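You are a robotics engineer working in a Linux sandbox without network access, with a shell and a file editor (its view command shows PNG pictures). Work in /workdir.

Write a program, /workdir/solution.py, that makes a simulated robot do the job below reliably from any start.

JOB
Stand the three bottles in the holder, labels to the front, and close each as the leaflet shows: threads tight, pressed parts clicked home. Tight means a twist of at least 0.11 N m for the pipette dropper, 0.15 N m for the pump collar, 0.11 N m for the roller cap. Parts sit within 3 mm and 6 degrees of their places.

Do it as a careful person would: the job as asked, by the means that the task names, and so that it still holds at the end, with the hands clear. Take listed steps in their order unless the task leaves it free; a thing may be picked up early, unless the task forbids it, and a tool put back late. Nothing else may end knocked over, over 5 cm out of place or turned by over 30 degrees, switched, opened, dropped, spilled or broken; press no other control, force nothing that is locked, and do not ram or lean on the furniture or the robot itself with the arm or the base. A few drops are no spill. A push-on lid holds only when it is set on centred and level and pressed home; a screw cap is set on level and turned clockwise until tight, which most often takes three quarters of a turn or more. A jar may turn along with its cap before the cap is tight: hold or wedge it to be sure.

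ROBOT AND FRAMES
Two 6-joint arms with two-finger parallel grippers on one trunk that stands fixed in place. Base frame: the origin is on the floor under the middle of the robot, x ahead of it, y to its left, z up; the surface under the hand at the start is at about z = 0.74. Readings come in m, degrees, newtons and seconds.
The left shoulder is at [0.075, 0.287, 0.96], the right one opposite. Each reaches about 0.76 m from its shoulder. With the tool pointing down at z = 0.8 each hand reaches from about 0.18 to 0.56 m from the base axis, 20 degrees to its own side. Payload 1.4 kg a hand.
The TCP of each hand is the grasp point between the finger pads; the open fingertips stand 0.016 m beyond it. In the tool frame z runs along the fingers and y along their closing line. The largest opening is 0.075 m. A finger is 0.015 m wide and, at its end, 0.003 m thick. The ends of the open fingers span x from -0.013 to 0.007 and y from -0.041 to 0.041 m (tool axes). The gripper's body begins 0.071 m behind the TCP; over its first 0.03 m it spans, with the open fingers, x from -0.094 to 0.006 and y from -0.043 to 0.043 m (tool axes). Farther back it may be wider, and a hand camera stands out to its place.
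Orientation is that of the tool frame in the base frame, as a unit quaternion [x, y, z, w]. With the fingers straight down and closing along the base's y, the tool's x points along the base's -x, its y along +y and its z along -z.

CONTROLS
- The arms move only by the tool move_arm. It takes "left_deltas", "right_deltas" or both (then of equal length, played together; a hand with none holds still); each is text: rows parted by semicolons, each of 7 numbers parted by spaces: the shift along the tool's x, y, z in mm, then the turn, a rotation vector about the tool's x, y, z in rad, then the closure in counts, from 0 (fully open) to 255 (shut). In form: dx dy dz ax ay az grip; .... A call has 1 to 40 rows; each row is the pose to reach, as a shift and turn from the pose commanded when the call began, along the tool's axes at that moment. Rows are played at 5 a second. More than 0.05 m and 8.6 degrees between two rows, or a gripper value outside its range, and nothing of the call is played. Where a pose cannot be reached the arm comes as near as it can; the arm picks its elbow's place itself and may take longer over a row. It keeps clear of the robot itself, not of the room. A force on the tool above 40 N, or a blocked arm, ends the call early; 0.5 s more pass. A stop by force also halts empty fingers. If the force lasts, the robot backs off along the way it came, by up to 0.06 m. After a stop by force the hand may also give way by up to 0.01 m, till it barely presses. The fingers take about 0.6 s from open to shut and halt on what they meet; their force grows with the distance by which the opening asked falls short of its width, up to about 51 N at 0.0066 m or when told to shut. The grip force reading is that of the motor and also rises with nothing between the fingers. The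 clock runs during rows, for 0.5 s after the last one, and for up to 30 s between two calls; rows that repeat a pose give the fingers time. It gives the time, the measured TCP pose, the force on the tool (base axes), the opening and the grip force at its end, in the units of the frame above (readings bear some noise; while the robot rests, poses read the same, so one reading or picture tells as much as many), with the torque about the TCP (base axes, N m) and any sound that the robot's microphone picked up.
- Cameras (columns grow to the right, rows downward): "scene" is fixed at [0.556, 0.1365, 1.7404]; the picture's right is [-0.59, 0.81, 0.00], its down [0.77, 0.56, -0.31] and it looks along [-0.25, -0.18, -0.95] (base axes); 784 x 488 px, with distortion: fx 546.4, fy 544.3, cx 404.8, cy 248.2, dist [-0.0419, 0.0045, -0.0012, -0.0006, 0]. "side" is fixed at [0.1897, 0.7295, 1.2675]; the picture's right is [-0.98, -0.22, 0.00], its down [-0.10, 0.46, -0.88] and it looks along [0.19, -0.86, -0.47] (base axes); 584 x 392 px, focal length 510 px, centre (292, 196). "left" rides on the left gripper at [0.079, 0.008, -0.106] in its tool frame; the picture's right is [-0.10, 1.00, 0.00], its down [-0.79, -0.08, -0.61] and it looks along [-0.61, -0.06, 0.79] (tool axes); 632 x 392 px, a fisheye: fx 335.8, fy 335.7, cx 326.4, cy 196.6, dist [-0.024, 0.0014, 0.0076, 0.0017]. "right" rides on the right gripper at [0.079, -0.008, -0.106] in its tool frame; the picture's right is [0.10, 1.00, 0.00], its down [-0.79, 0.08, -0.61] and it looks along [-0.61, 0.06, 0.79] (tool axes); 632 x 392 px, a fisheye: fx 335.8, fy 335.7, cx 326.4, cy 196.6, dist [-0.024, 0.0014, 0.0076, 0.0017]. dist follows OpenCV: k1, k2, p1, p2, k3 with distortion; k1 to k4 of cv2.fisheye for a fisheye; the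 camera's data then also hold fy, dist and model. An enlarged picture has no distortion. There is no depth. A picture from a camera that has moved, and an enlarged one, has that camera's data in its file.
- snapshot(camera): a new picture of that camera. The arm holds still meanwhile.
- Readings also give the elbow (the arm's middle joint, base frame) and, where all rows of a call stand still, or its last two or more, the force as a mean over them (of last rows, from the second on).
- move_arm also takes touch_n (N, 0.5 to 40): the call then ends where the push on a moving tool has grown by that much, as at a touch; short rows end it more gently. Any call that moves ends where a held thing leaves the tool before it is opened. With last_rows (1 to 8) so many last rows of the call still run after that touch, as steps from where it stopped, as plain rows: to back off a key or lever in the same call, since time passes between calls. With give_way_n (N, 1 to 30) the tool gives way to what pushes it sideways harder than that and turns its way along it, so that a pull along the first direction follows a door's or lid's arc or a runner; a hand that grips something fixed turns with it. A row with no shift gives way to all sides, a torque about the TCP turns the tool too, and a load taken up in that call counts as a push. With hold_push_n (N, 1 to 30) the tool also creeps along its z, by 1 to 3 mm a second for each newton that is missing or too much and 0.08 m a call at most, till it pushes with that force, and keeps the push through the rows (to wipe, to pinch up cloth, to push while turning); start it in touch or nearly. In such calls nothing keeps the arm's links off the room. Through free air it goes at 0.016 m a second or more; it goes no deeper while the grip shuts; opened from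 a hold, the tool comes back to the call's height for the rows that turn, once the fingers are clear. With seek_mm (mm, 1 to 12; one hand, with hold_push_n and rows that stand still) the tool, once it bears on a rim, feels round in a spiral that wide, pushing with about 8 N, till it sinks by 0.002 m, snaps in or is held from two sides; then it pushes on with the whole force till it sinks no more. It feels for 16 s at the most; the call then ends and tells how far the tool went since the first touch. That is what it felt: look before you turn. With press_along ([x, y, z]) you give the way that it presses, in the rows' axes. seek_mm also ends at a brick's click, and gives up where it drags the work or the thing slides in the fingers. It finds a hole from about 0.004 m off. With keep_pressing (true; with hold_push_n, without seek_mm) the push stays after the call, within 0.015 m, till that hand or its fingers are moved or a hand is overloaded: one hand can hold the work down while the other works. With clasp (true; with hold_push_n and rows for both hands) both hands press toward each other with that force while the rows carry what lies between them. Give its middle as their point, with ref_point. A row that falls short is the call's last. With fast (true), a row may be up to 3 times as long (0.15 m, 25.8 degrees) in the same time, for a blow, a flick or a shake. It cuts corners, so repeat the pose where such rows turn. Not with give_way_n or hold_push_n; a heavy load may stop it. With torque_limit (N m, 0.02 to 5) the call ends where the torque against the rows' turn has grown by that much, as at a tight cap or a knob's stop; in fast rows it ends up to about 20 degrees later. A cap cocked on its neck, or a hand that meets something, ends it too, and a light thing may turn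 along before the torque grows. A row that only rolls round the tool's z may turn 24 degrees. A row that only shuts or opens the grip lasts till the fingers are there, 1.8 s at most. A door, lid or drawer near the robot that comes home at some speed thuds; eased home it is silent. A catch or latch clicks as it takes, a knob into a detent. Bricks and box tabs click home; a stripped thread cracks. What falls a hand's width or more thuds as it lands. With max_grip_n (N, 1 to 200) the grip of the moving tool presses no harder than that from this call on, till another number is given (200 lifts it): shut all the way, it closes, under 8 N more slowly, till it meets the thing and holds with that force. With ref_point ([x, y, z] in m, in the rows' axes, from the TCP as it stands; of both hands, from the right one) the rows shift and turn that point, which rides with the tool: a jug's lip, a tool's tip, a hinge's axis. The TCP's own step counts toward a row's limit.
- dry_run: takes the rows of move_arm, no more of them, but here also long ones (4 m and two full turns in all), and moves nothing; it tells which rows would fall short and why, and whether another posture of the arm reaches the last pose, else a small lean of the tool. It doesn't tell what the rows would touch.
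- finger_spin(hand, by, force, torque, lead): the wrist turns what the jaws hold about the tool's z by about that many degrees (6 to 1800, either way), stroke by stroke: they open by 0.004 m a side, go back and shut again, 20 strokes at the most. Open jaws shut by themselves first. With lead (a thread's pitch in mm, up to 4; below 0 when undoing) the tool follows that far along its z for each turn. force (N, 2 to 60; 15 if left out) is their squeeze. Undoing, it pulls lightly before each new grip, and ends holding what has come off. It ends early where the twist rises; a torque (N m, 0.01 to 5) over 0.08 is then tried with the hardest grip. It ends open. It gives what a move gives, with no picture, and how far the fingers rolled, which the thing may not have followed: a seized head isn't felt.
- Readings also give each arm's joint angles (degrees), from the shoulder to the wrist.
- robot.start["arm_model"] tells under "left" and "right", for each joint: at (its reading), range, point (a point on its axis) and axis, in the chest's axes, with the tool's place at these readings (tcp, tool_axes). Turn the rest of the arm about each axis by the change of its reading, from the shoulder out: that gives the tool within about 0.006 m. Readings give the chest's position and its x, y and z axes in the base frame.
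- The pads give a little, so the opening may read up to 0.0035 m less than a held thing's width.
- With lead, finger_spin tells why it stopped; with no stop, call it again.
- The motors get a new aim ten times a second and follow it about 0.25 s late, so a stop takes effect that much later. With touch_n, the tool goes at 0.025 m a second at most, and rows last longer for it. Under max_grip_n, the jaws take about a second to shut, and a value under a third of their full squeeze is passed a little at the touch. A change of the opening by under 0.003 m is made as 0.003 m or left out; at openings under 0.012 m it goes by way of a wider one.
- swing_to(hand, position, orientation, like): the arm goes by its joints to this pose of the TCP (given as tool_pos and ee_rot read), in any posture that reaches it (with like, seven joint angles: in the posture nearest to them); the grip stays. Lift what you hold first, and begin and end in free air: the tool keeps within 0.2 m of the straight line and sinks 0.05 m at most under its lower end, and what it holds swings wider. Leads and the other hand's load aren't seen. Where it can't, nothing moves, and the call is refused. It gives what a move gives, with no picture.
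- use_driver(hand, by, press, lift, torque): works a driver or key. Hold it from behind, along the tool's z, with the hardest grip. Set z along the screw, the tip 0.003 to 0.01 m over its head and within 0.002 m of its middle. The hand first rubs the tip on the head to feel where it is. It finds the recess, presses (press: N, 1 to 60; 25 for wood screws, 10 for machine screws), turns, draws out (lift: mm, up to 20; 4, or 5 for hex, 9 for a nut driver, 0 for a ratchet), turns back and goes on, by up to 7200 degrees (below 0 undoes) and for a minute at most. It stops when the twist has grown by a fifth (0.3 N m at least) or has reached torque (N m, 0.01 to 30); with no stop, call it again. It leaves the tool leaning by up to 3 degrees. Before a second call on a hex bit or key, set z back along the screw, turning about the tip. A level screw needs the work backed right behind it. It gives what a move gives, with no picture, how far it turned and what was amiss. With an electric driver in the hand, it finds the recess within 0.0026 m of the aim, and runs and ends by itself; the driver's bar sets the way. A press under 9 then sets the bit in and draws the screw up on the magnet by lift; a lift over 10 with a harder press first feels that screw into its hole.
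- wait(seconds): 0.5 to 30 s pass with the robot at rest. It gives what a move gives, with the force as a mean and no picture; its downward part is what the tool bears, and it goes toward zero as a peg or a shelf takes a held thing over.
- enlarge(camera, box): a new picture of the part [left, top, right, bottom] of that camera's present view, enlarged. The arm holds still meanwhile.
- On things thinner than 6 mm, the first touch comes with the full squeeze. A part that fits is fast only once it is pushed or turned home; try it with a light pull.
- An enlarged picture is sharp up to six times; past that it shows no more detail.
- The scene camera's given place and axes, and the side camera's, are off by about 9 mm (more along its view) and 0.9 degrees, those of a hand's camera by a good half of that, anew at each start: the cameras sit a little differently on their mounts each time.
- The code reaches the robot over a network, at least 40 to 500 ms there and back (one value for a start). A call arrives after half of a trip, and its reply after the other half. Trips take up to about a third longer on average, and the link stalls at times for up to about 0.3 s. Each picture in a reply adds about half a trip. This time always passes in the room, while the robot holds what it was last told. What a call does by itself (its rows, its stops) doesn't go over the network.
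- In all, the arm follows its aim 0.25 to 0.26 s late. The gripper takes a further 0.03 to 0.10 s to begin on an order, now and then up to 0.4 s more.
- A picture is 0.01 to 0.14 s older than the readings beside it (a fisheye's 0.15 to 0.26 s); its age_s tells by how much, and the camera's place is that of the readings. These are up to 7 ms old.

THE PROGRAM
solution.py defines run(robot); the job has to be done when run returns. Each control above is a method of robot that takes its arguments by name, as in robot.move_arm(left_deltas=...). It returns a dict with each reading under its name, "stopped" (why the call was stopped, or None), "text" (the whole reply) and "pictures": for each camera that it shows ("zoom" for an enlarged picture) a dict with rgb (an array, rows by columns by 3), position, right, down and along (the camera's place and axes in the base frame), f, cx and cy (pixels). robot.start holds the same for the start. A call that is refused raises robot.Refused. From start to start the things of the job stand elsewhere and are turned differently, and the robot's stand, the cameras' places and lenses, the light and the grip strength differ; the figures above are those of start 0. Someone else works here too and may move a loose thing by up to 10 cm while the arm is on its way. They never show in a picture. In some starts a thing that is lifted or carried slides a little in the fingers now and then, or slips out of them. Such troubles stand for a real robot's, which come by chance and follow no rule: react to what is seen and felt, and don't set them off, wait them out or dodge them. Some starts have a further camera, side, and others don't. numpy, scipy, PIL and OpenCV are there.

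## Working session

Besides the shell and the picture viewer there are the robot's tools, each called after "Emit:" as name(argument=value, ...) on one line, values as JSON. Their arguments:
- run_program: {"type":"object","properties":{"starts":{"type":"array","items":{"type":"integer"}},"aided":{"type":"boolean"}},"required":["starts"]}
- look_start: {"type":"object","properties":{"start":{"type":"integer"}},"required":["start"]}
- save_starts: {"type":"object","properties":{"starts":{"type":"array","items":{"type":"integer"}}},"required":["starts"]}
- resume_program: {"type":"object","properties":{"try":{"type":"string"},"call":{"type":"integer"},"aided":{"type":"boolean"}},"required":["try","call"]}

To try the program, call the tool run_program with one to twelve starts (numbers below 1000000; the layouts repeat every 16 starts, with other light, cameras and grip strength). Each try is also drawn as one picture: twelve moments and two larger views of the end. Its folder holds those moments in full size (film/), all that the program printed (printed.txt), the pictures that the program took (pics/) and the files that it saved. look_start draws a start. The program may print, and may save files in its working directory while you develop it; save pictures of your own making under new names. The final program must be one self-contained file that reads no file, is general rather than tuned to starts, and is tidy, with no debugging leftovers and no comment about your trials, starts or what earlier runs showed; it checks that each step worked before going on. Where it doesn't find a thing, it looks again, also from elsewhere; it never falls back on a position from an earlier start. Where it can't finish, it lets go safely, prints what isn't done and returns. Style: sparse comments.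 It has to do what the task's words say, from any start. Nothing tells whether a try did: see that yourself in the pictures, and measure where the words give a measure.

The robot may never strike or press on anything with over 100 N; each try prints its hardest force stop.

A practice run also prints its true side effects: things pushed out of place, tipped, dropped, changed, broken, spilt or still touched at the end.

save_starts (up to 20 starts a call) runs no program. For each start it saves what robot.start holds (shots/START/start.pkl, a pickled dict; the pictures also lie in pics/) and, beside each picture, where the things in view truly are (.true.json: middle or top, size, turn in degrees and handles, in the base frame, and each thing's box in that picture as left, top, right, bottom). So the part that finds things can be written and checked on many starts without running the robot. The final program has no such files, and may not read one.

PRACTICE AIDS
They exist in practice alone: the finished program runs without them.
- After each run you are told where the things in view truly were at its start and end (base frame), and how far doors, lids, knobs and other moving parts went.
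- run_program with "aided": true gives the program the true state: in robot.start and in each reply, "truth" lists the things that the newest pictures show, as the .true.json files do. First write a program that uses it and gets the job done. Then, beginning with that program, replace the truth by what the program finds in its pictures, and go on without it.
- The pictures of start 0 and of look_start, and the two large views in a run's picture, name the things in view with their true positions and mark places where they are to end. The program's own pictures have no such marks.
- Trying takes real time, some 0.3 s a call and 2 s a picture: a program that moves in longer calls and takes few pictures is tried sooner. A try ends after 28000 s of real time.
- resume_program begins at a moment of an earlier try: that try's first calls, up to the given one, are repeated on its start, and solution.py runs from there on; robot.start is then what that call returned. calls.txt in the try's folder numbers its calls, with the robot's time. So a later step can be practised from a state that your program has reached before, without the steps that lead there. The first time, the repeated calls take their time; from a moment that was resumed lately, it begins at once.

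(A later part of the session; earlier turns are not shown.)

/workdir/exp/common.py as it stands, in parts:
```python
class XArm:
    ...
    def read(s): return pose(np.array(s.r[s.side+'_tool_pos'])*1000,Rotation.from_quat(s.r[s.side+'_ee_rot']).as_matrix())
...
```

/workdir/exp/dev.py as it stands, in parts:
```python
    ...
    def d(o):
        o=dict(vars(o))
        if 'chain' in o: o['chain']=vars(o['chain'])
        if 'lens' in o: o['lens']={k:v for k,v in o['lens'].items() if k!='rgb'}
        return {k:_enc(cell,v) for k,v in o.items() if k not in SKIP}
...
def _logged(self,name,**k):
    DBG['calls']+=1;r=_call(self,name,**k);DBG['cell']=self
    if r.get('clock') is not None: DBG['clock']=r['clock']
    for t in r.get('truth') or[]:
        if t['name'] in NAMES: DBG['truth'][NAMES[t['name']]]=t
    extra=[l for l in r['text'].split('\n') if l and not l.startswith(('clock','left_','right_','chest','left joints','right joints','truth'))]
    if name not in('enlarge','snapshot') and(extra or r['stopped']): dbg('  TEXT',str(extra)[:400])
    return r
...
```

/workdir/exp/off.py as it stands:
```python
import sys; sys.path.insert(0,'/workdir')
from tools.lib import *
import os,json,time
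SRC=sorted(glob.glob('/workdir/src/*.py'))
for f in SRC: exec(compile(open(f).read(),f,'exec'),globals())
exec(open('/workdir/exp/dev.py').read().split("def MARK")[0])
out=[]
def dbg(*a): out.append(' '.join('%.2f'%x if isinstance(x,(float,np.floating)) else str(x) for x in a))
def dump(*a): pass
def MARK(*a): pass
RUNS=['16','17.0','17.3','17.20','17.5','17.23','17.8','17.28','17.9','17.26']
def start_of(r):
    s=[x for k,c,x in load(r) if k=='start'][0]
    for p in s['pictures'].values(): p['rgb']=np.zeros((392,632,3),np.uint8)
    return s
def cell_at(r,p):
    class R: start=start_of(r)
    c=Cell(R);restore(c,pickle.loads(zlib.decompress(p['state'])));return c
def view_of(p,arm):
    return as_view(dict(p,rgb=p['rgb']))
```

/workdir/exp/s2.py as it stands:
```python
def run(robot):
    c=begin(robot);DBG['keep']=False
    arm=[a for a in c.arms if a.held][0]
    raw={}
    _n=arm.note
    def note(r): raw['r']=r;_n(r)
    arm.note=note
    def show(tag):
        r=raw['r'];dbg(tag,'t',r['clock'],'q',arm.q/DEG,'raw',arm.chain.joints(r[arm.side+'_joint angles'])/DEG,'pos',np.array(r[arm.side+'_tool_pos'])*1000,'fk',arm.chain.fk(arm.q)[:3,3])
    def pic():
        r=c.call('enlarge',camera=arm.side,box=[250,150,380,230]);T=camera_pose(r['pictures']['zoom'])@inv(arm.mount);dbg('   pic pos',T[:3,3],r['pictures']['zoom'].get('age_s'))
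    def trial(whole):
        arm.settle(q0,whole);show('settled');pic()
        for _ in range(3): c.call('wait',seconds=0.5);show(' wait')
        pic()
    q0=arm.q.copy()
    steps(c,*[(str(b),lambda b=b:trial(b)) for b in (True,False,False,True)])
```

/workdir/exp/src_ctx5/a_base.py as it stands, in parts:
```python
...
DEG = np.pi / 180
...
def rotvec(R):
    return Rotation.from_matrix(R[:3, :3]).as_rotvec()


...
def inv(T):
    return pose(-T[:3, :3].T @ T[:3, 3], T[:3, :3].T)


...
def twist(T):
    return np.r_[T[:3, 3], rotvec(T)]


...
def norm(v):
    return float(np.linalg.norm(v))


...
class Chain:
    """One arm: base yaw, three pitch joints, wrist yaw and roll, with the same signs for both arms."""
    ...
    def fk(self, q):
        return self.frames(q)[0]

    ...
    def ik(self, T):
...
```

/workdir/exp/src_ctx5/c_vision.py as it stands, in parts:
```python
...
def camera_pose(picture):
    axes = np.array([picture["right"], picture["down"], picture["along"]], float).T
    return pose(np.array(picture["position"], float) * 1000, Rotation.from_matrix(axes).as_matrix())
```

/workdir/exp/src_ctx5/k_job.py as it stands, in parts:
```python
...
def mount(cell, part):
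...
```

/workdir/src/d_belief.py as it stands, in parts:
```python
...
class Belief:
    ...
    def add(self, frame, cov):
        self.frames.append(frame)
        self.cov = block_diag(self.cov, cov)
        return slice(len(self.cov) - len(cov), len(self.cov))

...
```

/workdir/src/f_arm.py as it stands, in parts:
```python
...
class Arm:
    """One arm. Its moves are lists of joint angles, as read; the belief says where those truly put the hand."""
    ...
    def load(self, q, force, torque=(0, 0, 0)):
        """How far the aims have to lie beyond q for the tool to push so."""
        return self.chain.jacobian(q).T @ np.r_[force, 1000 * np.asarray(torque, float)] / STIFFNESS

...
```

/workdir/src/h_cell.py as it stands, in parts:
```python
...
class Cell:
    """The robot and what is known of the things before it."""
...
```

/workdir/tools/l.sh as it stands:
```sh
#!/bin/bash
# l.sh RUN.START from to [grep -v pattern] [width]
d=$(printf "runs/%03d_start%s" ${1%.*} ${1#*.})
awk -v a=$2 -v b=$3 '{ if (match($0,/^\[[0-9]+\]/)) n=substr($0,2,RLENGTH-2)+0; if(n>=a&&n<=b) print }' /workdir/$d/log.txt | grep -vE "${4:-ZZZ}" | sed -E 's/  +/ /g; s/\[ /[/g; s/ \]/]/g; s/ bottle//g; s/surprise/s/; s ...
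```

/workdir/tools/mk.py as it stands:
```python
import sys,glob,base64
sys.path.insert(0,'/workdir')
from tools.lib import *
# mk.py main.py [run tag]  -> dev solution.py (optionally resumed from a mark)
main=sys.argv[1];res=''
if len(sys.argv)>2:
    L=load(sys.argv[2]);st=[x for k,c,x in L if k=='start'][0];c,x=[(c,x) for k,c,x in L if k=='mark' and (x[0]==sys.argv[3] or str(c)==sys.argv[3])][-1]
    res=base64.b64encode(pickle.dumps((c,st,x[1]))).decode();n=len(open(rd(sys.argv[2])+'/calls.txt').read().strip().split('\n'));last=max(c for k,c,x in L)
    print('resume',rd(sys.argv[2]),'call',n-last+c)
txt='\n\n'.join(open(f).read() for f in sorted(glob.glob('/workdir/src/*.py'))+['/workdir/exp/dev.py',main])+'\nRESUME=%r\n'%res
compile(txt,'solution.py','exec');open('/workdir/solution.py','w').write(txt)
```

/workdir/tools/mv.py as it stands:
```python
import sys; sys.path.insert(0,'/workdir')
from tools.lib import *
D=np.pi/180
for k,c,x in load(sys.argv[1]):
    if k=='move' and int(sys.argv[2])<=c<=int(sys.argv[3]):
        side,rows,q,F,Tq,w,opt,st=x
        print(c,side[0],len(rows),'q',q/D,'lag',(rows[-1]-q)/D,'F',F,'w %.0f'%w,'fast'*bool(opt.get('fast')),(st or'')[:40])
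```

Emit:
resume_program(try="runs/019_start35", call=46)

```text
start 35: the program crashed; ended at 92 s after 0 calls; force stops 0; side effects: dropper bottle is still touched; picture: runs/021_start35/film.png
truly, at the start (base frame, m): capping holder middle [0.493, -0.075, 0.758], turned -154.0 degrees; dropper show bottle middle [0.609, 0.079, 0.781], turned -88.0 degrees; spray show bottle middle [0.536, 0.16, 0.781], turned -88.0 degrees; roller show bottle middle [0.611, 0.163, 0.781], turned -88.0 degrees; spray pump middle [0.605, -0.407, 0.789], turned -88.0 degrees; neck wiper middle [0.535, -0.323, 0.75], turned -88.0 degrees; pipette dropper middle [0.605, -0.28, 0.754], turned 151.0 degrees; pump collar middle [0.538, -0.423, 0.751], turned -88.0 degrees; spray button middle [0.464, -0.375, 0.751], turned -88.0 degrees; spray cover middle [0.469, 0.158, 0.767], turned -88.0 degrees; roller ball middle [0.537, -0.373, 0.755], turned -88.0 degrees; roller cap middle [0.494, 0.075, 0.759], turned -88.0 degrees; closure tray middle [0.532, -0.373, 0.774], turned -88.0 degrees; show bottle tray middle [0.543, 0.119, 0.745], turned -88.0 degrees
truly, at the end (base frame, m): capping holder middle [0.493, -0.075, 0.758], turned -154.0 degrees; dropper show bottle middle [0.547, -0.048, 0.827], turned -154.0 degrees; spray show bottle middle [0.536, 0.16, 0.781], turned -88.0 degrees; roller show bottle middle [0.611, 0.163, 0.781], turned -88.0 degrees; spray pump middle [0.605, -0.407, 0.789], turned -88.0 degrees; neck wiper middle [0.535, -0.323, 0.75], turned -88.0 degrees; pipette dropper middle [0.605, -0.28, 0.754], turned 151.0 degrees; pump collar middle [0.538, -0.423, 0.751], turned -88.0 degrees; spray button middle [0.464,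 -0.375, 0.751], turned -88.0 degrees; spray cover middle [0.469, 0.158, 0.767], turned -88.0 degrees; roller ball middle [0.537, -0.373, 0.755], turned -88.0 degrees; roller cap middle [0.494, 0.075, 0.759], turned -88.0 degrees; show bottle tray middle [0.543, 0.119, 0.745], turned -88.0 degrees; closure tray middle [0.532, -0.373, 0.774], turned -88.0 degrees; show bottle leaflet middle [0.854, -0.229, 0.873], turned -78.0 degrees
Traceback (most recent call last):
  File "solution.py", line 2247, in run
    steps(c,*[(str(b),lambda b=b:trial(b)) for b in (True,False,False,True)])
    ~~~~~^^^^^^^^^^^^^^^^^^^^^^^^^^^^^^^^^^^^^^^^^^^^^^^^^^^^^^^^^^^^^^^^^^^^
  File "solution.py", line 2224, in steps
    MARK(tag)
    ~~~~^^^^^
  File "solution.py", line 2187, in MARK
    dbg('=====',tag,'t=%.0f'%DBG.get('clock',0),'real %.0f'%(time.time()-DBG['t0']));dump('mark',(tag,zlib.compress(pickle.dumps(state(DBG['cell'])))))
                                                                                                                    ~~~~~~~~~~~~^^^^^^^^^^^^^^^^^^^^
AttributeError: Can't get local object 'run.<locals>.note'
```

```bash
cd /workdir && tools/l.sh 21.35 0 100 "=====" 260
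```

```text
(no output)
```

```bash
cd /workdir && python3 - <<'EOF'
import sys; sys.path.insert(0,'/workdir')
from tools.ed import *
sub('exp/s2.py','''    _n=arm.note
    def note(r): raw['r']=r;_n(r)
    arm.note=note
''','''    _n=Arm.note
    def note(s,r): raw['r']=r;_n(s,r)
    Arm.note=note
''')
EOF
python3 tools/mk.py exp/s2.py 19.35 46
```

```text
resume /workdir/runs/019_start35 call 46
```

Emit:
resume_program(try="runs/019_start35", call=46)

```text
start 35: the program ran to its end; ended at 123 s after 24 calls; force stops 0; side effects: dropper bottle is still touched; picture: runs/022_start35/film.png
truly, at the start (base frame, m): capping holder middle [0.493, -0.075, 0.758], turned -154.0 degrees; dropper show bottle middle [0.609, 0.079, 0.781], turned -88.0 degrees; spray show bottle middle [0.536, 0.16, 0.781], turned -88.0 degrees; roller show bottle middle [0.611, 0.163, 0.781], turned -88.0 degrees; spray pump middle [0.605, -0.407, 0.789], turned -88.0 degrees; neck wiper middle [0.535, -0.323, 0.75], turned -88.0 degrees; pipette dropper middle [0.605, -0.28, 0.754], turned 151.0 degrees; pump collar middle [0.538, -0.423, 0.751], turned -88.0 degrees; spray button middle [0.464, -0.375, 0.751], turned -88.0 degrees; spray cover middle [0.469, 0.158, 0.767], turned -88.0 degrees; roller ball middle [0.537, -0.373, 0.755], turned -88.0 degrees; roller cap middle [0.494, 0.075, 0.759], turned -88.0 degrees; closure tray middle [0.532, -0.373, 0.774], turned -88.0 degrees; show bottle tray middle [0.543, 0.119, 0.745], turned -88.0 degrees
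truly, at the end (base frame, m): capping holder middle [0.493, -0.075, 0.758], turned -154.0 degrees; dropper show bottle middle [0.544, -0.048, 0.827], turned -154.0 degrees; spray show bottle middle [0.536, 0.16, 0.781], turned -88.0 degrees; roller show bottle middle [0.611, 0.163, 0.781], turned -88.0 degrees; spray pump middle [0.605, -0.407, 0.789], turned -88.0 degrees; neck wiper middle [0.535, -0.323, 0.75], turned -88.0 degrees; pipette dropper middle [0.605, -0.28, 0.754], turned 151.0 degrees; pump collar middle [0.538, -0.423, 0.751], turned -88.0 degrees; spray button middle [0.464, -0.375, 0.751], turned -88.0 degrees; spray cover middle [0.469, 0.158, 0.767], turned -88.0 degrees; roller ball middle [0.537, -0.373, 0.755], turned -88.0 degrees; roller cap middle [0.494, 0.075, 0.759], turned -88.0 degrees; show bottle tray middle [0.543, 0.119, 0.745], turned -88.0 degrees; closure tray middle [0.532, -0.373, 0.774], turned -88.0 degrees; show bottle leaflet middle [0.854, -0.229, 0.873], turned -78.0 degrees
```

```bash
cd /workdir && tools/l.sh 22.35 0 100 "=====" 260
```

```text
[1] settle True [0.03 0.66 0.87 0.36 0.07 0.05]
[1] settled t 97.200 q [-32.57 61.45 -45.69 -46.96 -14.99 -23.62] raw [-32.6 61.5 -45.7 -47. -15. -23.6] pos [546.1 -41.4 851.8] fk [546.13 -41.44 851.77]
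[2] pic pos [545.07 -41.49 852.1] 0.189
[3] wait t 98.300 q [-32.6 61.45 -45.68 -46.95 -14.99 -23.61] raw [-32.6 61.5 -45.7 -47. -15. -23.6] pos [545.9 -41.6 851.8] fk [545.95 -41.64 851.77]
[4] wait t 99.400 q [-32.6 61.45 -45.68 -46.95 -14.99 -23.61] raw [-32.6 61.5 -45.7 -47. -15. -23.6] pos [545.9 -41.6 851.8] fk [545.95 -41.64 851.77]
[5] wait t 100.400 q [-32.6 61.45 -45.68 -46.94 -14.99 -23.61] raw [-32.6 61.5 -45.7 -47. -15. -23.6] pos [545.8 -41.6 851.8] fk [545.87 -41.65 851.77]
[6] pic pos [544.87 -41.57 852.05] 0.177
[7] settle False [0.14 0.73 0.59 0.42 0.17 -0.02]
[7] settled t 104.300 q [-32.47 61.53 -45.97 -46.89 -14.89 -23.69] raw [-32.5 61.5 -46. -46.9 -14.9 -23.7] pos [547.6 -40.7 852.6] fk [547.62 -40.72 852.62]
[8] pic pos [546.76 -40.7 852.82] 0.185
[9] wait t 105.400 q [-32.47 61.53 -45.97 -46.89 -14.89 -23.69] raw [-32.5 61.5 -46. -46.9 -14.9 -23.7] pos [547.6 -40.7 852.6] fk [547.62 -40.72 852.62]
[10] wait t 106.500 q [-32.47 61.52 -45.97 -46.89 -14.89 -23.69] raw [-32.5 61.5 -46. -46.9 -14.9 -23.7] pos [547.6 -40.7 852.7] fk [547.63 -40.72 852.71]
[11] wait t 107.500 q [-32.47 61.52 -45.97 -46.89 -14.89 -23.69] raw [-32.5 61.5 -46. -46.9 -14.9 -23.7] pos [547.6 -40.7 852.7] fk [547.63 -40.72 852.71]
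[12] pic pos [546.75 -40.71 852.95] 0.183
[13] settle False [0.17 0.78 0.4 0.27 0.05 -0.02]
[13] settled t 111.300 q [-32.44 61.57 -46.16 -47.04 -15.02 -23.68] raw [-32.4 61.6 -46.2 -47.1 -15. -23.7] pos [548.6 -41.4 853.6] fk [548.67 -41.43 853.58]
[14] pic pos [547.95 -41.42 853.92] 0.201
[15] wait t 112.500 q [-32.44 61.58 -46.21 -47. -15.01 -23.69] raw [-32.4 61.6 -46.2 -47. -15. -23.7] pos [548.6 -41.5 853.7] fk [548.62 -41.49 853.69]
[16] wait t 113.500 q [-32.44 61.57 -46.21 -47. -15.01 -23.68] raw [-32.4 61.6 -46.2 -47. -15. -23.7] pos [548.6 -41.5 853.8] fk [548.63 -41.49 853.79]
[17] wait t 114.600 q [-32.45 61.58 -46.24 -47.01 -14.98 -23.69] raw [-32.4 61.6 -46.3 -47.1 -15. -23.7] pos [548.7 -41.5 853.9] fk [548.79 -41.53 853.87]
[18] pic pos [548.05 -41.44 854.19] 0.178
[19] settle True [0.08 0.04 -0.45 0.84 -0.07 0.04]
[19] settled t 119.600 q [-32.53 60.83 -47.01 -46.47 -15.13 -23.62] raw [-32.5 60.9 -47. -46.5 -15.1 -23.6] pos [549.9 -43.8 865.3] fk [549.93 -43.83 865.27]
[20] pic pos [548.76 -43.84 865.21] 0.197
[21] wait t 120.700 q [-32.53 60.83 -47.01 -46.47 -15.13 -23.62] raw [-32.5 60.9 -47. -46.5 -15.1 -23.6] pos [549.9 -43.8 865.3] fk [549.93 -43.83 865.27]
[22] wait t 121.800 q [-32.53 60.83 -47.01 -46.47 -15.13 -23.62] raw [-32.5 60.9 -47. -46.5 -15.1 -23.6] pos [549.9 -43.8 865.3] fk [549.93 -43.83 865.27]
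[23] wait t 122.800 q [-32.53 60.83 -47. -46.46 -15.13 -23.62] raw [-32.5 60.9 -47. -46.5 -15.1 -23.6] pos [549.8 -43.8 865.3] fk [549.85 -43.83 865.26]
[24] pic pos [548.66 -43.84 865.1] 0.195
```

```bash
cd /workdir && cat > /tmp/c1.py <<'EOF'
exec(open('/workdir/exp/off.py').read())
r=sys.argv[1];s=start_of(r)
class R: start=s
c=Cell(R);last={};n=0
L=sorted(load(r),key=lambda e:e[2]['at'] if e[0]=='pic' else e[1])
for k,cc,x in L:
    if k=='move': last[x[0]]=(cc,x[2],x[5])
    if k=='pic':
        for a in c.arms:
            if a.side in last:
                q=last[a.side][1];C=camera_pose(x);F=a.chain.fk(q)@a.mount;d=inv(F)@C
                if norm(d[:3,3])>9: continue
                n+=1
                if n%int(sys.argv[2])==0: print(x['at'],a.side[0],'w %2.0f'%last[a.side][2],'q',np.round(q/DEG),'room',C[:3,3]-F[:3,3],'tool',a.chain.fk(q)[:3,:3].T@(C[:3,3]-F[:3,3]),'dr',a.mount[:3,:3]@rotvec(d)/DEG)
EOF
OMP_NUM_THREADS=1 python3 /tmp/c1.py 19.35 7
```

```text
13 l w 75 q [-12.  23. -17.  -9.   2.   0.] room [-0.82  0.02  0.29] tool [ 0.78 -0.14 -0.34] dr [-0.05  0.11  0.04]
23 r w 75 q [ -3.  26. -22. -11.  -1.  -1.] room [-0.85 -0.17  0.57] tool [ 0.75 -0.24 -0.67] dr [-0.01  0.17  0.05]
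35 l w 30 q [-27.  61. -42. -48.  24.  26.] room [-0.01 -0.03  0.15] tool [-0.09 -0.02 -0.13] dr [-0.06 -0.01 -0.03]
50 l w 17 q [-32.  60. -42. -52. -15. -24.] room [-0.98  0.13  0.12] tool [ 0.38 -0.79 -0.48] dr [-0.05  0.11 -0.01]
65 l w 17 q [-32.  58. -38. -55. -16. -24.] room [-1.12 -0.06  0.35] tool [ 0.17 -0.99 -0.61] dr [-0.07  0.09  0.11]
79 l w 17 q [-32.  59. -40. -54. -16. -24.] room [-1.14  0.11  0.5 ] tool [ 0.19 -0.92 -0.82] dr [-0.02  0.08  0.02]
94 l w 17 q [-32.  58. -39. -55. -15. -24.] room [-0.89 -0.03  0.59] tool [-0.07 -0.76 -0.75] dr [-0.03  0.04  0.08]
116 l w 31 q [-25.  50. -21. -63.  13.  12.] room [ 0.19 -0.31  0.44] tool [-0.46 -0.25 -0.23] dr [-0.03 -0.06 -0.03]
133 l w 17 q [-33.  55. -35. -56.  -9. -15.] room [-1.1  -0.26  0.41] tool [ 0.12 -0.99 -0.66] dr [-0.03  0.06  0.07]
151 l w 34 q [-20.  41.  -2. -66.  17.  22.] room [ 0.04 -0.05  0.27] tool [-0.16 -0.03 -0.21] dr [-0.01  0.01  0.  ]
165 l w 19 q [-39.  53. -33. -52.  -7. -17.] room [-1.17  0.07  0.4 ] tool [ 0.34 -0.93 -0.75] dr [-0.03  0.07  0.05]
183 l w 29 q [-15.  63. -45. -42.   4.   1.] room [-0.35 -0.31  0.21] tool [ 0.15 -0.36 -0.33] dr [-0.01 -0.01  0.05]
197 l w 15 q [-44.  57. -41. -39. -14. -32.] room [-1.28  0.34  0.36] tool [ 0.34 -1.19 -0.61] dr [-0.1   0.15  0.05]
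216 r w 30 q [ -3.  45.  -0. -69.   1.   4.] room [ 0.14 -0.03  0.66] tool [-0.39 -0.05 -0.55] dr [-0.01 -0.03  0.08]
231 r w 16 q [ 28.  56. -41. -39.  -2.  -2.] room [-0.35  0.39  0.51] tool [-0.08  0.49 -0.54] dr [-0.05 -0.03  0.  ]
245 r w 16 q [ 28.  58. -45. -36.  -2.  -1.] room [-0.31  0.33  0.39] tool [-0.04  0.42 -0.42] dr [ 0.02 -0.07  0.06]
259 r w 16 q [ 28.  61. -51. -31.  -2.  -2.] room [-0.23  0.26  0.62] tool [-0.13  0.33 -0.62] dr [ 0.05 -0.03  0.07]
273 r w 16 q [ 27.  61. -49. -32.  -1.  -1.] room [-0.38  0.18  0.16] tool [ 0.19  0.33 -0.24] dr [ 0.01 -0.    0.01]
297 r w 16 q [-17.  34.  20. -84.   0.   2.] room [ 0.09 -0.12  0.41] tool [-0.3 -0.1 -0.3] dr [-0.04 -0.02  0.08]
310 r w 16 q [ 27.  53. -31. -51.  -1.  -3.] room [-0.45  0.3   0.74] tool [-0.1   0.47 -0.78] dr [ 0.05 -0.04  0.08]
350 r w 29 q [ 26.  54. -35. -43.  13.  27.] room [-0.41  0.79  0.55] tool [-0.61  0.79 -0.3 ] dr [ 0.06 -0.18 -0.01]
372 r w 29 q [ 25.  55. -34. -46.  13.  27.] room [-0.36  0.56  0.44] tool [-0.43  0.61 -0.28] dr [ 0.04 -0.02  0.01]
```

```bash
cd /workdir && tools/l.sh 19.35 206 226 " pic | fit |settle" ; echo ...; tools/l.sh 19.35 273 395 " pic | fit |settle|line up|Traceback|File|\^" 170; python3 tools/mv.py 19.35 308 317
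```

```text
[206] left blue [64.87 0.01 14.92] [0.42 -0.15 -0.14] <blue b [438 -107 754 828] y-154 t0>
[206] ===== wiper t=366 real 964
[206] PLAN direct wiper 1.365 here 0.547 there 0.818
[206] PLAN wiper 1.365 right h 9.400 lean 22.000 spin 0.000 via None
[209] close in [3.79 -0.41 19.36] 19.426
[212] close in [-1.45 -2.72 -2.28] -2.633
[214] close in [-5.19 -0.57 -3.02] -4.682
[216] close in [8.06 0.59 2.59] 5.539
[219] close in [-2.7 -1.28 1.11] 0.012
[220] gripped 16.000
[222] ===== held wiper t=402 real 1021
[222] turn 180.000 cost 0.485 rise 0.000
[225] ===== over wiper t=406 real 1030
[225] turn 180.000 cost 0.506 rise 0.000
...
[273] seen [0.25 -0.56 7.6] <wiper [553 -50 827 841] y-64 t1> <brown [553 -50 754 828] y-154 t0>
[273] resting [0.32 -0.55 7.68]
[273] TROUBLE the wiper doesn't go in
[282] left wiper [471.95 -438.24 743.66] [-0.21 0.38 -15.72] <wiper [475 -423 744 757] y-104 t0>
[284] ===== wiper t=500 real 1262
[284] PLAN direct wiper 1.781 here 0.294 there 0.932
[284] PLAN wiper 1.781 right h 9.400 lean 28.000 spin 0.000 via None
[286] close in [5.32 -2.45 20.09] 20.322
[289] close in [9.35 0.42 0.37] 4.848
[292] close in [-7.34 -0.98 -1.11] -4.315
[294] close in [2.24 0.33 0.02] 1.094
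[295] gripped 16.000
[297] ===== held wiper t=523 real 1301
[297] turn 180.000 cost 0.513 rise 0.000
[300] ===== over wiper t=527 real 1311
[300] turn 180.000 cost 0.525 rise 0.000
[309] swung in [0.43 -0.34 1.4] entry 8.200 [-7.1 -3.4 1.5] lag [-0.06 1.41 -0.16 0.12 -0.02 -0.1]
[310] seen [-0.14 0.1 4.07] <wiper [553 -51 823 836] y-65 t1> <brown [553 -50 754 828] y-154 t0>
[311] down [-0.25 -0.1 2.96] [1.1 -0.2 3.7] <wiper [553 -51 822 836] y-65 t1> <brown [553 -50 754 828] y-153 t0>
[313] press 12 [6.4 3. 14.3] [-0.7 0.05 0.38] False
[314] press 17 [-1.6 -0.5 15.2] [-2.55 -1.31 -1.53] False
[315] press 22 [3.8 2.6 20.3] [-4.22 -2.49 -4.8] False
[316] TEXT ['stops so far: 1', 'stopped in row 2 (right hand): the arm was blocked (hand on something outside); the commanded pose is now the measured one']
[316] TROUBLE the right arm was stopped: stopped in row 2 (right hand): the arm was blocked (hand on something outside); the commanded pose is now the measured one
[317] TEXT ['stops so far: 1']
[318] TEXT ['stops so far: 1']
[319] TEXT ['stops so far: 1']
[320] TEXT ['stops so far: 1']
[321] TEXT ['stops so far: 1']
[322] left wiper [-0.46 -0.45 67.88] [1.42 0.27 179.44] <wiper [553 -49 821 834] y-66 t0>
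[323] TEXT ['stops so far: 1']
[324] TEXT ['stops so far: 1']
[324] ===== wiper t=558 real 1382
[324] STROKES wiper 41.422 right [28. 30. 0.]
[325] TEXT ['stops so far: 1']
[326] close in [6.37 -3.63 20.11] 20.834
[327] TEXT ['stops so far: 1']
[328] TEXT ['stops so far: 1']
[329] close in [-4.56 -1.44 -2.92] -4.689
[330] TEXT ['stops so far: 1']
[331] close in [-4.13 -1.14 -3.03] -4.604
[332] TEXT ['stops so far: 1']
[333] close in [0.35 0.18 -0.21] -0.019
[334] TEXT ['stops so far: 1']
[334] gripped 16.600
[335] TEXT ['stops so far: 1']
[336] TEXT ['stops so far: 1']
[336] press 12 [6.3 3.3 12.5] [-0.91 -1.11 -1.69] False
[337] TEXT ['stops so far: 1']
[337] press 17 [-3.1 -1.1 13.8] [-2.6 -2.59 -3.63] False
[338] TEXT ['stops so far: 1']
[338] press 22 [-0.3 -0.6 19.2] [-3.81 -2.55 -5.35] False
[339] TEXT ['stops so far: 1']
[339] press 27 [-2. -0.8 23.2] [-5.01 -3.22 -8.28] False
[340] TEXT ['stops so far: 2', 'stopped in row 2 (right hand): the arm was blocked (hand on something outside); the commanded pose is now the measured one']
[340] TROUBLE the right arm was stopped: stopped in row 2 (right hand): the arm was blocked (hand on something outside); the commanded pose is now the measured one
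[341] TEXT ['stops so far: 2']
[342] TEXT ['stops so far: 2']
[343] TEXT ['stops so far: 2']
[344] TEXT ['stops so far: 2']
[345] TEXT ['stops so far: 2']
[346] left wiper [-0.54 -0.48 67.44] [1.71 0.31 179.64] <wiper [552 -50 821 834] y-66 t0>
[347] TEXT ['stops so far: 2']
[348] TEXT ['stops so far: 2']
[348] ===== wiper t=594 real 1454
[348] STROKES wiper 41.440 right [28. 30. 0.]
[349] TEXT ['stops so far: 2']
[350] close in [-2.97 -7.16 13.03] 10.500
[351] TEXT ['stops so far: 2']
[352] TEXT ['stops so far: 2']
[353] close in [8.02 2.12 5.23] 8.561
[354] TEXT ['stops so far: 2']
[355] TEXT ['stops so far: 2']
[356] close in [-5.16 -3.23 -4.29] -6.148
[357] TEXT ['stops so far: 2']
[358] close in [8.11 3.45 4.68] 8.103
[359] TEXT ['stops so far: 2']
[360] TEXT ['stops so far: 2']
[361] close in [0.93 -1.92 1.96] 2.165
[362] TEXT ['stops so far: 2']
[363] TROUBLE the fingers don't get round the wiper
[364] TEXT ['stops so far: 2']
[365] TEXT ['stops so far: 2']
[366] TEXT ['stops so far: 2']
[367] TEXT ['stops so far: 2']
[367] ===== wiper t=630 real 1505
[367] STROKES wiper 41.442 right [28. 30. 0.]
[368] TEXT ['stops so far: 2']
[369] close in [9.63 -2.38 23.17] 24.992
[370] TEXT ['stops so far: 2']
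[371] TEXT ['stops so far: 2']
[372] close in [1.84 0.89 0.88] 1.644
[373] TEXT ['stops so far: 2']
[374] close in [7.57 2.64 5.59] 8.569
[375] TEXT ['stops so far: 2']
[376] TEXT ['stops so far: 2']
[377] close in [-2.4 -0.74 -2.74] -3.538
[378] TEXT ['stops so far: 2']
[379] close in [-0.18 -0.35 1.41] 1.166
[380] TEXT ['stops so far: 2']
[380] gripped 17.000
[381] TEXT ['stops so far: 2']
[382] TEXT ['stops so far: 2']
[382] press 12 [-1. -0.4 9.6] [-1.68 0.06 -2.11] False
[383] TEXT ['stops so far: 2']
[383] press 17 [2.7 1.8 14.9] [-2.63 -1.38 -3.66] False
[384] TEXT ['stops so far: 2']
[384] press 22 [-2.9 -0.8 19.3] [-3.57 -0.98 -5.35] False
[385] TEXT ['stops so far: 3', 'stopped in row 2 (right hand): the arm was blocked; the commanded pose is now the measured one']
[385] TROUBLE the right arm was stopped: stopped in row 2 (right hand): the arm was blocked; the commanded pose is now the measured one
[386] TEXT ['stops so far: 3']
[387] TEXT ['stops so far: 3']
[388] TEXT ['stops so far: 3']
[389] TEXT ['stops so far: 3']
[390] TEXT ['stops so far: 3']
[391] left wiper [0.52 0.56 60.96] [0.94 -0.09 179.61] <wiper [552 -50 821 834] y-70 t0>
[392] TEXT ['stops so far: 3']
[393] TEXT ['stops so far: 3']
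 try: f()
 todo=[('survey',lambda:attempt(c,survey))]*(not RESUME)+[('work',lambda:work(c,P,tr)),('inspect',lambda:attempt(c,inspect)),('work2',lambda:work(c,P,tr))]
 trouble = attempt(cell, advance, cell.things[ready[0]])
 if DBG['troubles']>=MAXTROUBLE: raise Enough()
<run_path>.Enough

[393] ===== end t=672 real 1583
309 r 5 q [ 27.29  53.12 -30.69 -50.6   -0.72  -2.7 ] lag [-0.06  1.41 -0.16  0.12 -0.02 -0.1 ] F [-7.1 -3.4  1.5] w 16  
311 r 2 q [ 27.32  53.15 -30.7  -50.57  -0.71  -2.78] lag [ 0.    1.09  1.17  0.91 -0.07 -0.02] F [ 1.1 -0.2  3.7] w 16  
312 r 2 q [ 27.29  53.27 -30.7  -50.48  -0.69  -2.72] lag [ 0.04  2.88  2.08  2.76 -0.03 -0.04] F [-7.4 -3.8  5.1] w 16  
313 r 2 q [ 27.38  53.38 -30.62 -50.63  -0.74  -2.68] lag [-0.05  4.3   2.92  4.63  0.03 -0.06] F [ 6.4  3.  14.3] w 16  
314 r 2 q [ 27.32  53.37 -30.29 -50.46  -0.72  -2.69] lag [-0.    6.23  3.75  6.59 -0.   -0.03] F [-1.6 -0.5 15.2] w 16  
315 r 2 q [ 27.25  53.45 -29.81 -50.58  -0.6   -2.73] lag [ 0.07  8.06  4.43  8.85 -0.12  0.02] F [ 3.8  2.6 20.3] w 16  
316 r 2 q [ 27.26  53.08 -30.19 -50.98  -0.69  -2.74] lag [ 0.06 10.36  5.97 11.39 -0.03  0.04] F [2.7 1.4 4.6] w 16  stopped in row 2 (right hand): the arm w
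```

```bash
cd /workdir && sed -i "s/'truth'))\]/'truth','stops so far'))]/" exp/dev.py && cat > /tmp/c2.py <<'EOF'
exec(open('/workdir/exp/off.py').read())
rows=[]
for r in sys.argv[1:]:
    s=start_of(r);C={k:Chain(s['arm_model'][k],np.array(s['chest position'])) for k in('left','right')};prev=None
    for k,cc,x in load(r):
        if k=='move':
            side,R,q,F,Tq,w,opt,st=x;ch=C[side];d=twist(inv(ch.fk(q))@ch.fk(R[-1]))
            if norm(d[:3])>95 or st: rows.append((norm(d[:3]),r,cc,norm(d[3:])/DEG,(R[-1]-q)[1:4]/DEG,q[1:4]/DEG,F[2],(st or'')[16:75]))
for x in sorted(rows,key=lambda x:x[0]): print('%.0fmm %s@%d %.0fdeg'%x[:4],*x[4:])
EOF
OMP_NUM_THREADS=1 python3 /tmp/c2.py 19.32 19.35 19.36 19.39 19.45 19.47 18.13 18.6; for s in 32 35 36 39 45 47; do echo -n "$s: "; grep -E "press .*True|===== over" runs/019_start$s/log.txt | grep -B1 press | grep -v "^--" | sed -E 's/.*over ([a-z]+).*/\1/; s/.*press ([0-9]+) \[.* ([0-9.]+) *\] \[.*/\1(\2)/' | tr '\n' ' '; echo; done
```

```text
97mm 19.35@337 16deg [6.06 3.56 6.32] [ 54.23 -31.68 -47.72] 13.8 
100mm 19.45@349 17deg [7.11 4.37 5.89] [ 44.57 -20.54 -45.35] 20.3 
101mm 19.35@314 17deg [6.23 3.75 6.59] [ 53.37 -30.29 -50.46] 15.2 
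102mm 18.13@527 17deg [8.75 4.95 3.45] [ 60.03 -42.21 -23.02] 23.1 
103mm 19.39@472 18deg [6.76 4.14 7.54] [ 37.19  -2.69 -58.68] 20.1 
104mm 19.47@479 17deg [7.72 4.7  4.3 ] [ 53.53 -36.23 -36.75] 20.2 
106mm 18.6@171 19deg [8.03 5.31 6.13] [ 28.2   12.45 -57.44] 28.5 
106mm 18.13@140 20deg [6.71 5.12 8.08] [ 25.77  15.55 -63.63] 23.7 
109mm 19.36@188 20deg [7.71 4.9  7.12] [ 34.59   1.79 -56.69] 24.4 
110mm 19.36@516 18deg [8.46 2.89 6.92] [ 61.12 -45.82 -36.44] 19.7 
120mm 19.45@350 21deg [8.58 5.2  7.39] [ 44.82 -20.31 -45.42] 25.2 
121mm 19.35@384 20deg [7.66 4.83 7.71] [ 55.17 -33.61 -45.51] 19.3 
123mm 19.47@480 20deg [9.51 5.03 5.56] [ 53.54 -35.51 -36.83] 24.8 
124mm 19.35@338 21deg [7.84 4.63 8.23] [ 54.36 -31.61 -47.6 ] 19.2 
126mm 19.36@189 23deg [8.72 5.91 8.5 ] [ 35.13   1.81 -56.64] 27.3 
126mm 19.35@315 21deg [8.06 4.43 8.85] [ 53.45 -29.81 -50.58] 20.3 
129mm 19.36@464 24deg [ 5.64  4.12 13.96] [ 26.94  19.06 -92.15] 2.2  (right hand): the arm was blocked; the commanded pose is n
145mm 19.36@190 27deg [10.06  6.86 10.02] [ 35.33   1.87 -56.75] 32.1 
147mm 19.35@385 25deg [8.56 6.64 9.98] [ 56.17 -34.28 -45.88] 3.1  (right hand): the arm was blocked; the commanded pose is n
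149mm 19.35@339 25deg [9.01 6.68 9.25] [ 55.1  -32.51 -46.6 ] 23.2 
162mm 19.35@316 28deg [10.36  5.97 11.39] [ 53.08 -30.19 -50.98] 4.6  (right hand): the arm was blocked (hand on something outsi
184mm 19.35@340 32deg [11.51  7.36 12.96] [ 54.51 -32.05 -48.28] 5.1  (right hand): the arm was blocked (hand on something outsi
32: wiper 22(19.) button 27(24.2) t 17(17.9) ball 22(18.3) 
35: 
36: wiper 37(32.1) button 17(15.1) t 22(19.6) ball 22(19.7) 
39: wiper 22(19.8) button 17(13.8) t 22(20.) ball 22(20.1) 
45: wiper 17(14.3) button 27(23.3) t 27(25.2) ball 22(19.3) 
47: button 17(16.9) t 27(24.8) 
```

```bash
cd /workdir && tools/l.sh 19.39 476 540 " pic |settle|TEXT \['stops" 170 | grep -vE "fit (cap|blue) sup" | head -70
```

```text
[476] fit ball sup 0.83 weak 0.74 n 322 s 1.3 [-0.67 -0.12 0.55 -0.83 -0.46 -0.01]
[476] left ball [-0.4 -0.45 67.85] [-0.28 -0.02 59.48] <ball [515 -148 820 842] y-66 t0>
[476] ===== cap t=952 real 2218
[476] PLAN direct cap 0.157 here 0.130 there 0.017
[476] PLAN cap 0.157 right h 17 lean 15.000 spin 50.000 via None
[478] close in [9.42 -6.97 25.04] 26.700
[481] close in [-0.18 -1.9 -4.12] -4.004
[482] gripped 23.100
[484] ===== held cap t=967 real 2243
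[484] turn 10.000 cost 0.001 rise 0.000
[487] fit holder sup 0.88 weak 0.67 n 242 s 1.3 [-1.65 2.03 0.54 0.38 0.29 -0.14]
[487] fit blue SLIP sup 0.71 weak 0.39 n 165 s 1.7 [-1.31 0.56 -1.82 -0.24 0.79 1.]
[487] ===== over cap t=971 real 2254
[487] turn 10.000 cost 0.021 rise 0.000
[489] line up [0.77 -2.56 -0.] gap 7.955 tilt [0.53 -0.7 -0.16] <cap [518 -150 843 874] y-118 t1> <blue b [515 -148 754 828] y-36 t0>
[491] line up [0.46 0.33 -0.] gap 7.378 tilt [1.22 -0.18 0.03] <cap [518 -148 842 873] y-117 t2> <blue b [515 -148 754 828] y-36 t0>
[492] swung in [0.13 -0.34 17.54] entry 20 [-9.3 -3.4 0.] lag [0.09 2.25 -0.1 -0.11 -0.02 0.04]
[493] fit blue SLIP sup 0.83 weak 0.59 n 224 s 3.8 [-0.99 -4.55 -12.41 -1.34 0.53 -0.09]
[493] seen [0.18 0.63 19.4] <cap [515 -149 823 854] y-117 t1> <blue b [515 -149 754 829] y-36 t1>
[493] resting [0.13 0.53 19.55]
[493] turn 10.000 cost 0.002 rise 0.000
[496] fit blue SLIP sup 0.57 weak 0.28 n 278 s 2.3 [2.41 5.27 6.77 0.53 -0.58 1.18]
[496] fit cap SLIP sup 0.68 weak 0.44 n 318 s 0.2 [0.5 0.44 0.09 1.03 -1.23 0.01]
[496] line up [-2.79 -2.72 0.] gap -5.441 tilt [0.98 -0.71 -1.27] <cap [515 -150 830 861] y-118 t1> <blue b [515 -149 761 836] y-36 t1>
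[498] fit blue SLIP sup 0.60 weak 0.13 n 302 s 4.2 [3.55 7.4 13.75 1.07 -0.7 0.25]
[498] line up [-3.75 -3.24 0.] gap -4.159 tilt [1.46 -1. -1.36] <cap [518 -148 844 877] y-117 t2> <blue b [520 -147 775 851] y-36 t2>
[500] fit blue SLIP sup 0.61 weak 0.10 n 332 s 5.9 [8.27 14.71 20.92 3.22 -1.81 0.2]
[500] line up [-3.55 -3.15 0.] gap -4.004 tilt [1.43 -0.89 -1.37] <cap [525 -144 858 892] y-117 t5> <blue b [528 -142 789 867] y-35 t5>
[502] fit blue SLIP sup 0.46 weak 0.11 n 307 s 5.1 [8.22 17.09 18.43 3.17 -1.74 0.29]
[502] line up [-4.51 -3.61 0.] gap 0.027 tilt [2.05 -1.1 -1.33] <cap [529 -140 867 901] y-117 t7> <blue b [534 -137 798 877] y-35 t7>
[504] NOT SEEN blue SLIP sup 0.35 weak 0.20 n 350 s 4.8 [9.65 19.86 16.75 3.29 -1.93 0.3]
[504] line up [2.68 2.06 0.] gap 25.546 tilt [5.77 -3.97 -0.97] <cap [532 -138 877 913] y-117 t9> <blue b [538 -134 808 888] y-35 t9>
[506] NOT SEEN blue SLIP sup 0.33 weak 0.08 n 347 s 4.9 [8.8 17.98 17.53 3.02 -1.88 0.39]
[506] TROUBLE the cap can't be seen over its seat
[515] NOT SEEN cap SLIP sup 0.24 weak 0.09 n 341 s 4.3 [-13.34 -10.05 -15.05 4.65 -4.28 -0.26]
[519] ===== cap t=1043 real 2419
[519] LOOK left [484.66 119.02 740.] 0 ['cap']
[522] fit holder sup 0.60 weak 0.51 n 181 s 2.5 [-1.83 1.05 -3.79 0.27 0.45 -0.44]
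[522] NOT SEEN rack
[522] fit white tray sup 0.88 weak 0.65 n 260 s 2.6 [1.93 -1.6 2.03 -0.09 -0.22 0.08]
[522] NOT SEEN grey tray
[522] guesses False [('cap', 0.55, [505.0, 142.0]), ('cap', 0.42, [504.0, 142.0])]
[523] rivals [('cap', 0.62), ('cap', 0.48)]
[523] FOUND cap [501.2 143.43 763.] [0.72 0.7 0.01] <cap [497 145 747 775] y-46 t90>
[523] PLAN direct cap 16.327 here 0.407 there 1.415
[523] PLAN cap 8.388 left h 21 lean 8.000 spin 0.000 via (array([501.2 , 143.43, 750.64]), np.float64(3.3161255787892263))
[525] close in [8.78 -1.53 26.01] 27.109
[528] close in [3.61 2.57 2.06] 2.620
[530] close in [4.24 5.27 6.59] 7.244
[533] close in [-0.05 1.11 -2.94] -2.910
[534] gripped 22.800
[536] ===== held cap t=1094 real 2502
[538] NOT SEEN cap sup 0.44 weak 0.11 n 340 s 0.5 [0.14 -0.01 0.05 0.08 0.04 0.01]
[538] TROUBLE the cap isn't where it should be
```

```bash
cd /workdir && cat > /tmp/c3.py <<'EOF'
exec(open('/workdir/exp/off.py').read())
for r in sys.argv[1:]:
    s=start_of(r)
    class R: start=s
    c=Cell(R);last={}
    L=sorted(load(r),key=lambda e:e[2]['at'] if e[0]=='pic' else e[1]);txt=open(rd(r)+'/log.txt').read().split('\n');n=0;seen=set()
    for k,cc,x in L:
        if k=='move': last[x[0]]=(cc,x[2],len(x[1]),x[6],(x[1][-1]-x[2])/DEG)
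        if k=='pic':
            C=camera_pose(x);n+=1
            d,a=min([(norm(C[:3,3]-(a.chain.fk(last[a.side][1])@a.mount)[:3,3]),a) for a in c.arms if a.side in last],key=lambda e:e[0])
            m=last[a.side]
            if d>2 and m[0] not in seen:
                seen.add(m[0]);l=[t for t in txt if t.startswith('[%d]'%m[0])]
                print(r,x['at'],'d %.1f'%d,'rows',m[2],'dq',np.round((a.chain.ik(C@inv(a.mount))-m[1])/DEG,1),'lag',np.round(m[4],1),(l+[''])[0][5:22])
    print(r,n,'pictures')
EOF
OMP_NUM_THREADS=1 python3 /tmp/c3.py 19.39 19.47 18.13 | cut -c1-170 | head -60
```

```text
19.39 45 d 2.0 rows 17 dq [ 0.   0.4 -0.2  0.1  0.   0.1] lag [-0.   1.1  0.4 -0.9  0.8  0.7] 
19.39 261 d 2.8 rows 11 dq [-0.1  0.2 -0.2  0.3 -0.1  1.3] lag [ 0.6 -1.5  0.4  1.1  0.6  1.9] 
19.39 278 d 3.0 rows 11 dq [-0.1  0.2 -0.3  0.4  0.1  1.4] lag [ 0.4 -1.6  0.5  1.1  0.6  2. ] 
19.39 360 d 2.3 rows 11 dq [-0.1  0.2 -0.3  0.5  0.1  1.3] lag [-0.4  1.2 -1.1  1.2  0.6  1.9] 
19.39 365 d 2.1 rows 11 dq [-0.1  0.3 -0.4  0.8  0.1  1.4] lag [-0.5  1.  -0.6  0.7  0.7  2. ] 
19.39 370 d 2.7 rows 11 dq [-0.2  0.2 -0.3  0.5  0.1  1.4] lag [-0.5  1.  -0.8  1.   0.7  2.1] 
19.39 378 d 2.4 rows 11 dq [-0.2  0.2 -0.4  0.7  0.2  1.4] lag [-0.5  1.  -0.8  1.   0.9  2.3] 
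19.39 493 d 8.5 rows 6 dq [-0.   1.3  0.  -0.3 -0.2  0.1] lag [ 0.1  2.3 -0.1 -0.1 -0.   0. ]   swung in [ 0.13
19.39 226 pictures
19.47 239 pictures
18.13 178 d 2.0 rows 11 dq [-0.  -0.1  0.1 -0.1 -0.   1. ] lag [ 0.4 -1.9  1.3  0.2  0.7  1.9] 
18.13 183 d 2.0 rows 11 dq [-0.1 -0.2  0.2 -0.1 -0.   1. ] lag [ 0.4 -1.6  0.7  0.7  0.7  2.1] 
18.13 188 d 2.1 rows 11 dq [-0.  -0.1  0.1 -0.  -0.   1. ] lag [ 0.4 -1.7  0.9  0.5  0.7  2. ] 
18.13 243 d 2.5 rows 9 dq [-0.1  0.4 -0.   0.1  0.1  0.2] lag [-0.1  2.   0.   0.1 -0.   0.2]   swung in [-0.41
18.13 372 d 2.2 rows 13 dq [-0.1 -0.  -0.2  0.5  0.1  0.2] lag [-0.1  1.6 -1.7  1.3  0.6  0.6] 
18.13 765 d 2.1 rows 11 dq [-0.1  0.2 -0.4  0.6 -0.   1.2] lag [-0.4  1.5 -1.3  1.3  0.8  2.3] 
18.13 354 pictures
```

```bash
cd /workdir && python3 tools/mv.py 19.36 459 464; python3 tools/mv.py 19.35 382 385;  tools/l.sh 19.36 440 486 " pic |settle|TEXT \['stops| fit " 170; tools/l.sh 19.36 306 331 " pic |TEXT \['stops| fit " 170; python3 tools/mv.py 19.36 320 330
```

```text
460 r 3 q [ 14.55  26.82  19.   -91.9    3.82  -1.81] lag [-0.2   0.82  0.89 -0.9   0.34  0.42] F [0.2 0.8 3.4] w 32  
461 r 2 q [ 14.53  26.88  18.99 -91.82   3.71  -1.78] lag [ 0.01  1.    0.74  2.66 -0.07  0.04] F [-1.6  0.4  3.7] w 32  
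462 r 2 q [ 14.56  26.94  19.09 -91.72   3.6   -1.72] lag [-0.03  2.57  1.8   6.21 -0.27  0.07] F [ 1.2 -0.2  6.7] w 32  
463 r 2 q [ 14.51  27.07  19.11 -91.51   3.6   -1.7 ] lag [ 0.02  3.81  2.8   9.25 -0.47  0.12] F [ 0.6  1.6 10.4] w 32  
464 r 2 q [ 14.58  26.94  19.06 -92.15   3.69  -1.79] lag [-0.06  5.64  4.12 13.96 -0.79  0.29] F [-1.2  0.1  2.2] w 32  stopped in row 2 (right hand): the arm w
382 r 2 q [ 25.58  54.91 -33.71 -45.79  12.77  26.81] lag [-0.12  4.11  2.66  4.18 -0.97 -0.04] F [-1.  -0.4  9.6] w 17  
383 r 2 q [ 25.53  55.01 -33.64 -45.56  12.61  26.79] lag [-0.07  5.91  3.73  5.85 -1.28 -0.04] F [ 2.7  1.8 14.9] w 17  
384 r 2 q [ 25.62  55.17 -33.61 -45.51  12.6   26.81] lag [-0.15  7.66  4.83  7.71 -1.73 -0.07] F [-2.9 -0.8 19.3] w 17  
385 r 2 q [ 25.48  56.17 -34.28 -45.88  12.71  26.81] lag [-0.02  8.56  6.64  9.98 -2.3  -0.09] F [ 0.1 -0.5  3.1] w 17  stopped in row 2 (right hand): the arm w
[440] close in [24.66 -11.21 23.04] 33.726
[443] close in [-2.8 -0.76 0.] -2.007
[445] close in [-1.62 -0.72 0.34] -0.932
[446] gripped 32.200
[448] ===== held cover t=1025 real 2267
[448] turn 350.000 cost 0.001 rise 0.000
[451] ===== over cover t=1030 real 2282
[451] turn 350.000 cost 0.007 rise 0.000
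[453] line up [-1.31 -2.86 -0.] gap 29.023 tilt [2.31 -2.21 -0.13] <cover [549 -161 862 910] y-159 t2> <green [546 -159 754 828] y-24 t0>
[455] line up [-0.13 0.85 0.] gap 31.092 tilt [3.23 -2.12 0.62] <cover [550 -157 863 912] y-159 t2> <green [546 -159 754 828] y-24 t0>
[457] line up [0.48 0.02 0.] gap 31.473 tilt [3.28 -2.21 0.49] <cover [550 -158 864 912] y-159 t2> <green [546 -159 754 828] y-24 t0>
[458] swung in [-0.41 -0.83 10.35] entry 17.500 [-2.5 -0.5 2.] lag [-0.01 1.43 -0.29 0.27 0.12 -0.04]
[459] seen [-0.5 -0.2 11.64] <cover [544 -160 827 875] y-159 t2> <green [545 -159 754 829] y-23 t1>
[460] sink [0.77 0.45 1.57] [0.2 0.8 3.4]
[461] down [0.78 -0.19 0.91] [-1.6 0.4 3.7] <cover [545 -160 817 865] y-158 t1> <green [545 -159 754 828] y-23 t0>
[463] press 12 [0.6 1.6 10.4] [-1.94 -1.12 -2.16] False
[464] TROUBLE the right arm was stopped: stopped in row 2 (right hand): the arm was blocked; the commanded pose is now the measured one
[470] left cover [0.9 0.85 63.39] [0.2 -0.4 -10.3] <cover [545 -159 817 864] y-157 t0>
[472] ===== cover t=1068 real 2379
[472] STROKES cover 40.032 right [15. 50. 0.]
[474] close in [10.11 0.63 30.86] 32.438
[477] close in [1.49 0.05 -2.8] -2.309
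[478] gripped 31.900
[480] press 12 [3.6 0.1 11.] [-0.7 -1. -1.55] False
[481] press 17 [-2.3 -0.4 14.6] [-1.04 -0.74 -2.64] False
[482] TEXT ['heard: snap', 'stops so far: 1']
[482] press 22 [-0.4 -0.2 19.6] [-1.68 -1.4 -4.65] True
[486] left cover [-0.06 0.05 60.34] [-0.35 0.21 -10.32] <cover [545 -159 816 863] y-157 t0>
[486] ===== ball t=1091 real 2431
[486] PLAN direct ball 1.674 here 0.498 there 0.952
[486] PLAN ball 1.674 right h 10 lean 22.000 spin 0.000 via None
[306] left collar [-0.95 0.06 72.97] [-0.17 0.18 0.35] <collar [545 -159 825 840] y-107 t0>
[306] ===== collar t=715 real 1637
[306] STROKES collar 3.262 right [15. 110. 140.]
[308] close in [10.1 1.11 26.25] 28.016
[310] settle True [0.09 -0.5 0.26 -0.1 -0.03 -0.02]
[311] close in [1.48 0.09 2.94] 3.222
[312] settle True [-0.08 0.84 -1.58 0.81 0.02 0.11]
[313] close in [0.6 0.83 0.14] 0.288
[314] gripped 25.200
[315] turn -139 dz -2.1 [-13.3 -5.4 1.4] [0.09 0.02 0.06] 25.200 <collar [545 -160 824 839] y114 t1>
[318] height [-0.08 0.37 5.17] <collar [545 -159 824 839] y113 t0>
[318] close in [2.26 1.61 1.96] 2.494
[319] settle True [0. -1.01 -0.38 -0.13 0.08 0.14]
[320] close in [4.04 3.57 9.76] 10.550
[322] settle True [0.04 0.21 0.7 -0.4 0.02 0.01]
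[323] close in [-0.8 -1.63 -5.33] -5.333
[324] settle True [-0.05 -0.03 1.34 -0.66 0.07 0.04]
[325] close in [-2.21 -4.16 -5.66] -5.967
[326] settle True [0.08 -0.66 -0.89 0.65 -0.04 0.07]
[327] close in [4.33 3. 9.82] 10.685
[329] settle True [-0.08 0. 0.54 -0.43 -0.04 -0.02]
[330] TROUBLE the fingers don't get round the collar
321 r 3 q [ 14.87  58.17 -42.6  -21.74  15.98  67.21] lag [-0.25  0.71  1.86 -1.2   0.82 -0.86] F [2.1 1.  2.5] w 39  
322 r 22 q [ 14.91  58.43 -41.89 -21.42  16.4   67.22] lag [-0.04 -0.54 -0.58  0.01 -0.04 -0.01] F [-6.8 -0.7 -2.9] w 39 fast 
324 r 22 q [ 14.92  57.69 -40.5  -22.08  16.22  67.19] lag [ 0.05 -0.42 -1.64  0.51 -0.1  -0.04] F [12.3  3.7  0. ] w 39 fast 
326 r 22 q [ 15.1   56.23 -41.21 -22.24  15.98  67.22] lag [-0.08  0.23  0.17 -0.4  -0.03 -0.07] F [-8.9 -2.5 -1.7] w 39 fast 
328 r 3 q [ 15.19  57.98 -42.36 -20.95  16.01  67.22] lag [-0.02  0.94 -0.36  0.1   0.05 -0.07] F [-13.5  -4.   -1.7] w 39  
329 r 22 q [ 15.11  58.09 -41.82 -21.62  15.74  67.19] lag [ 0.08 -0.04 -0.84  0.29 -0.01  0.02] F [-9.1 -1.2 -1.9] w 39 fast 
```

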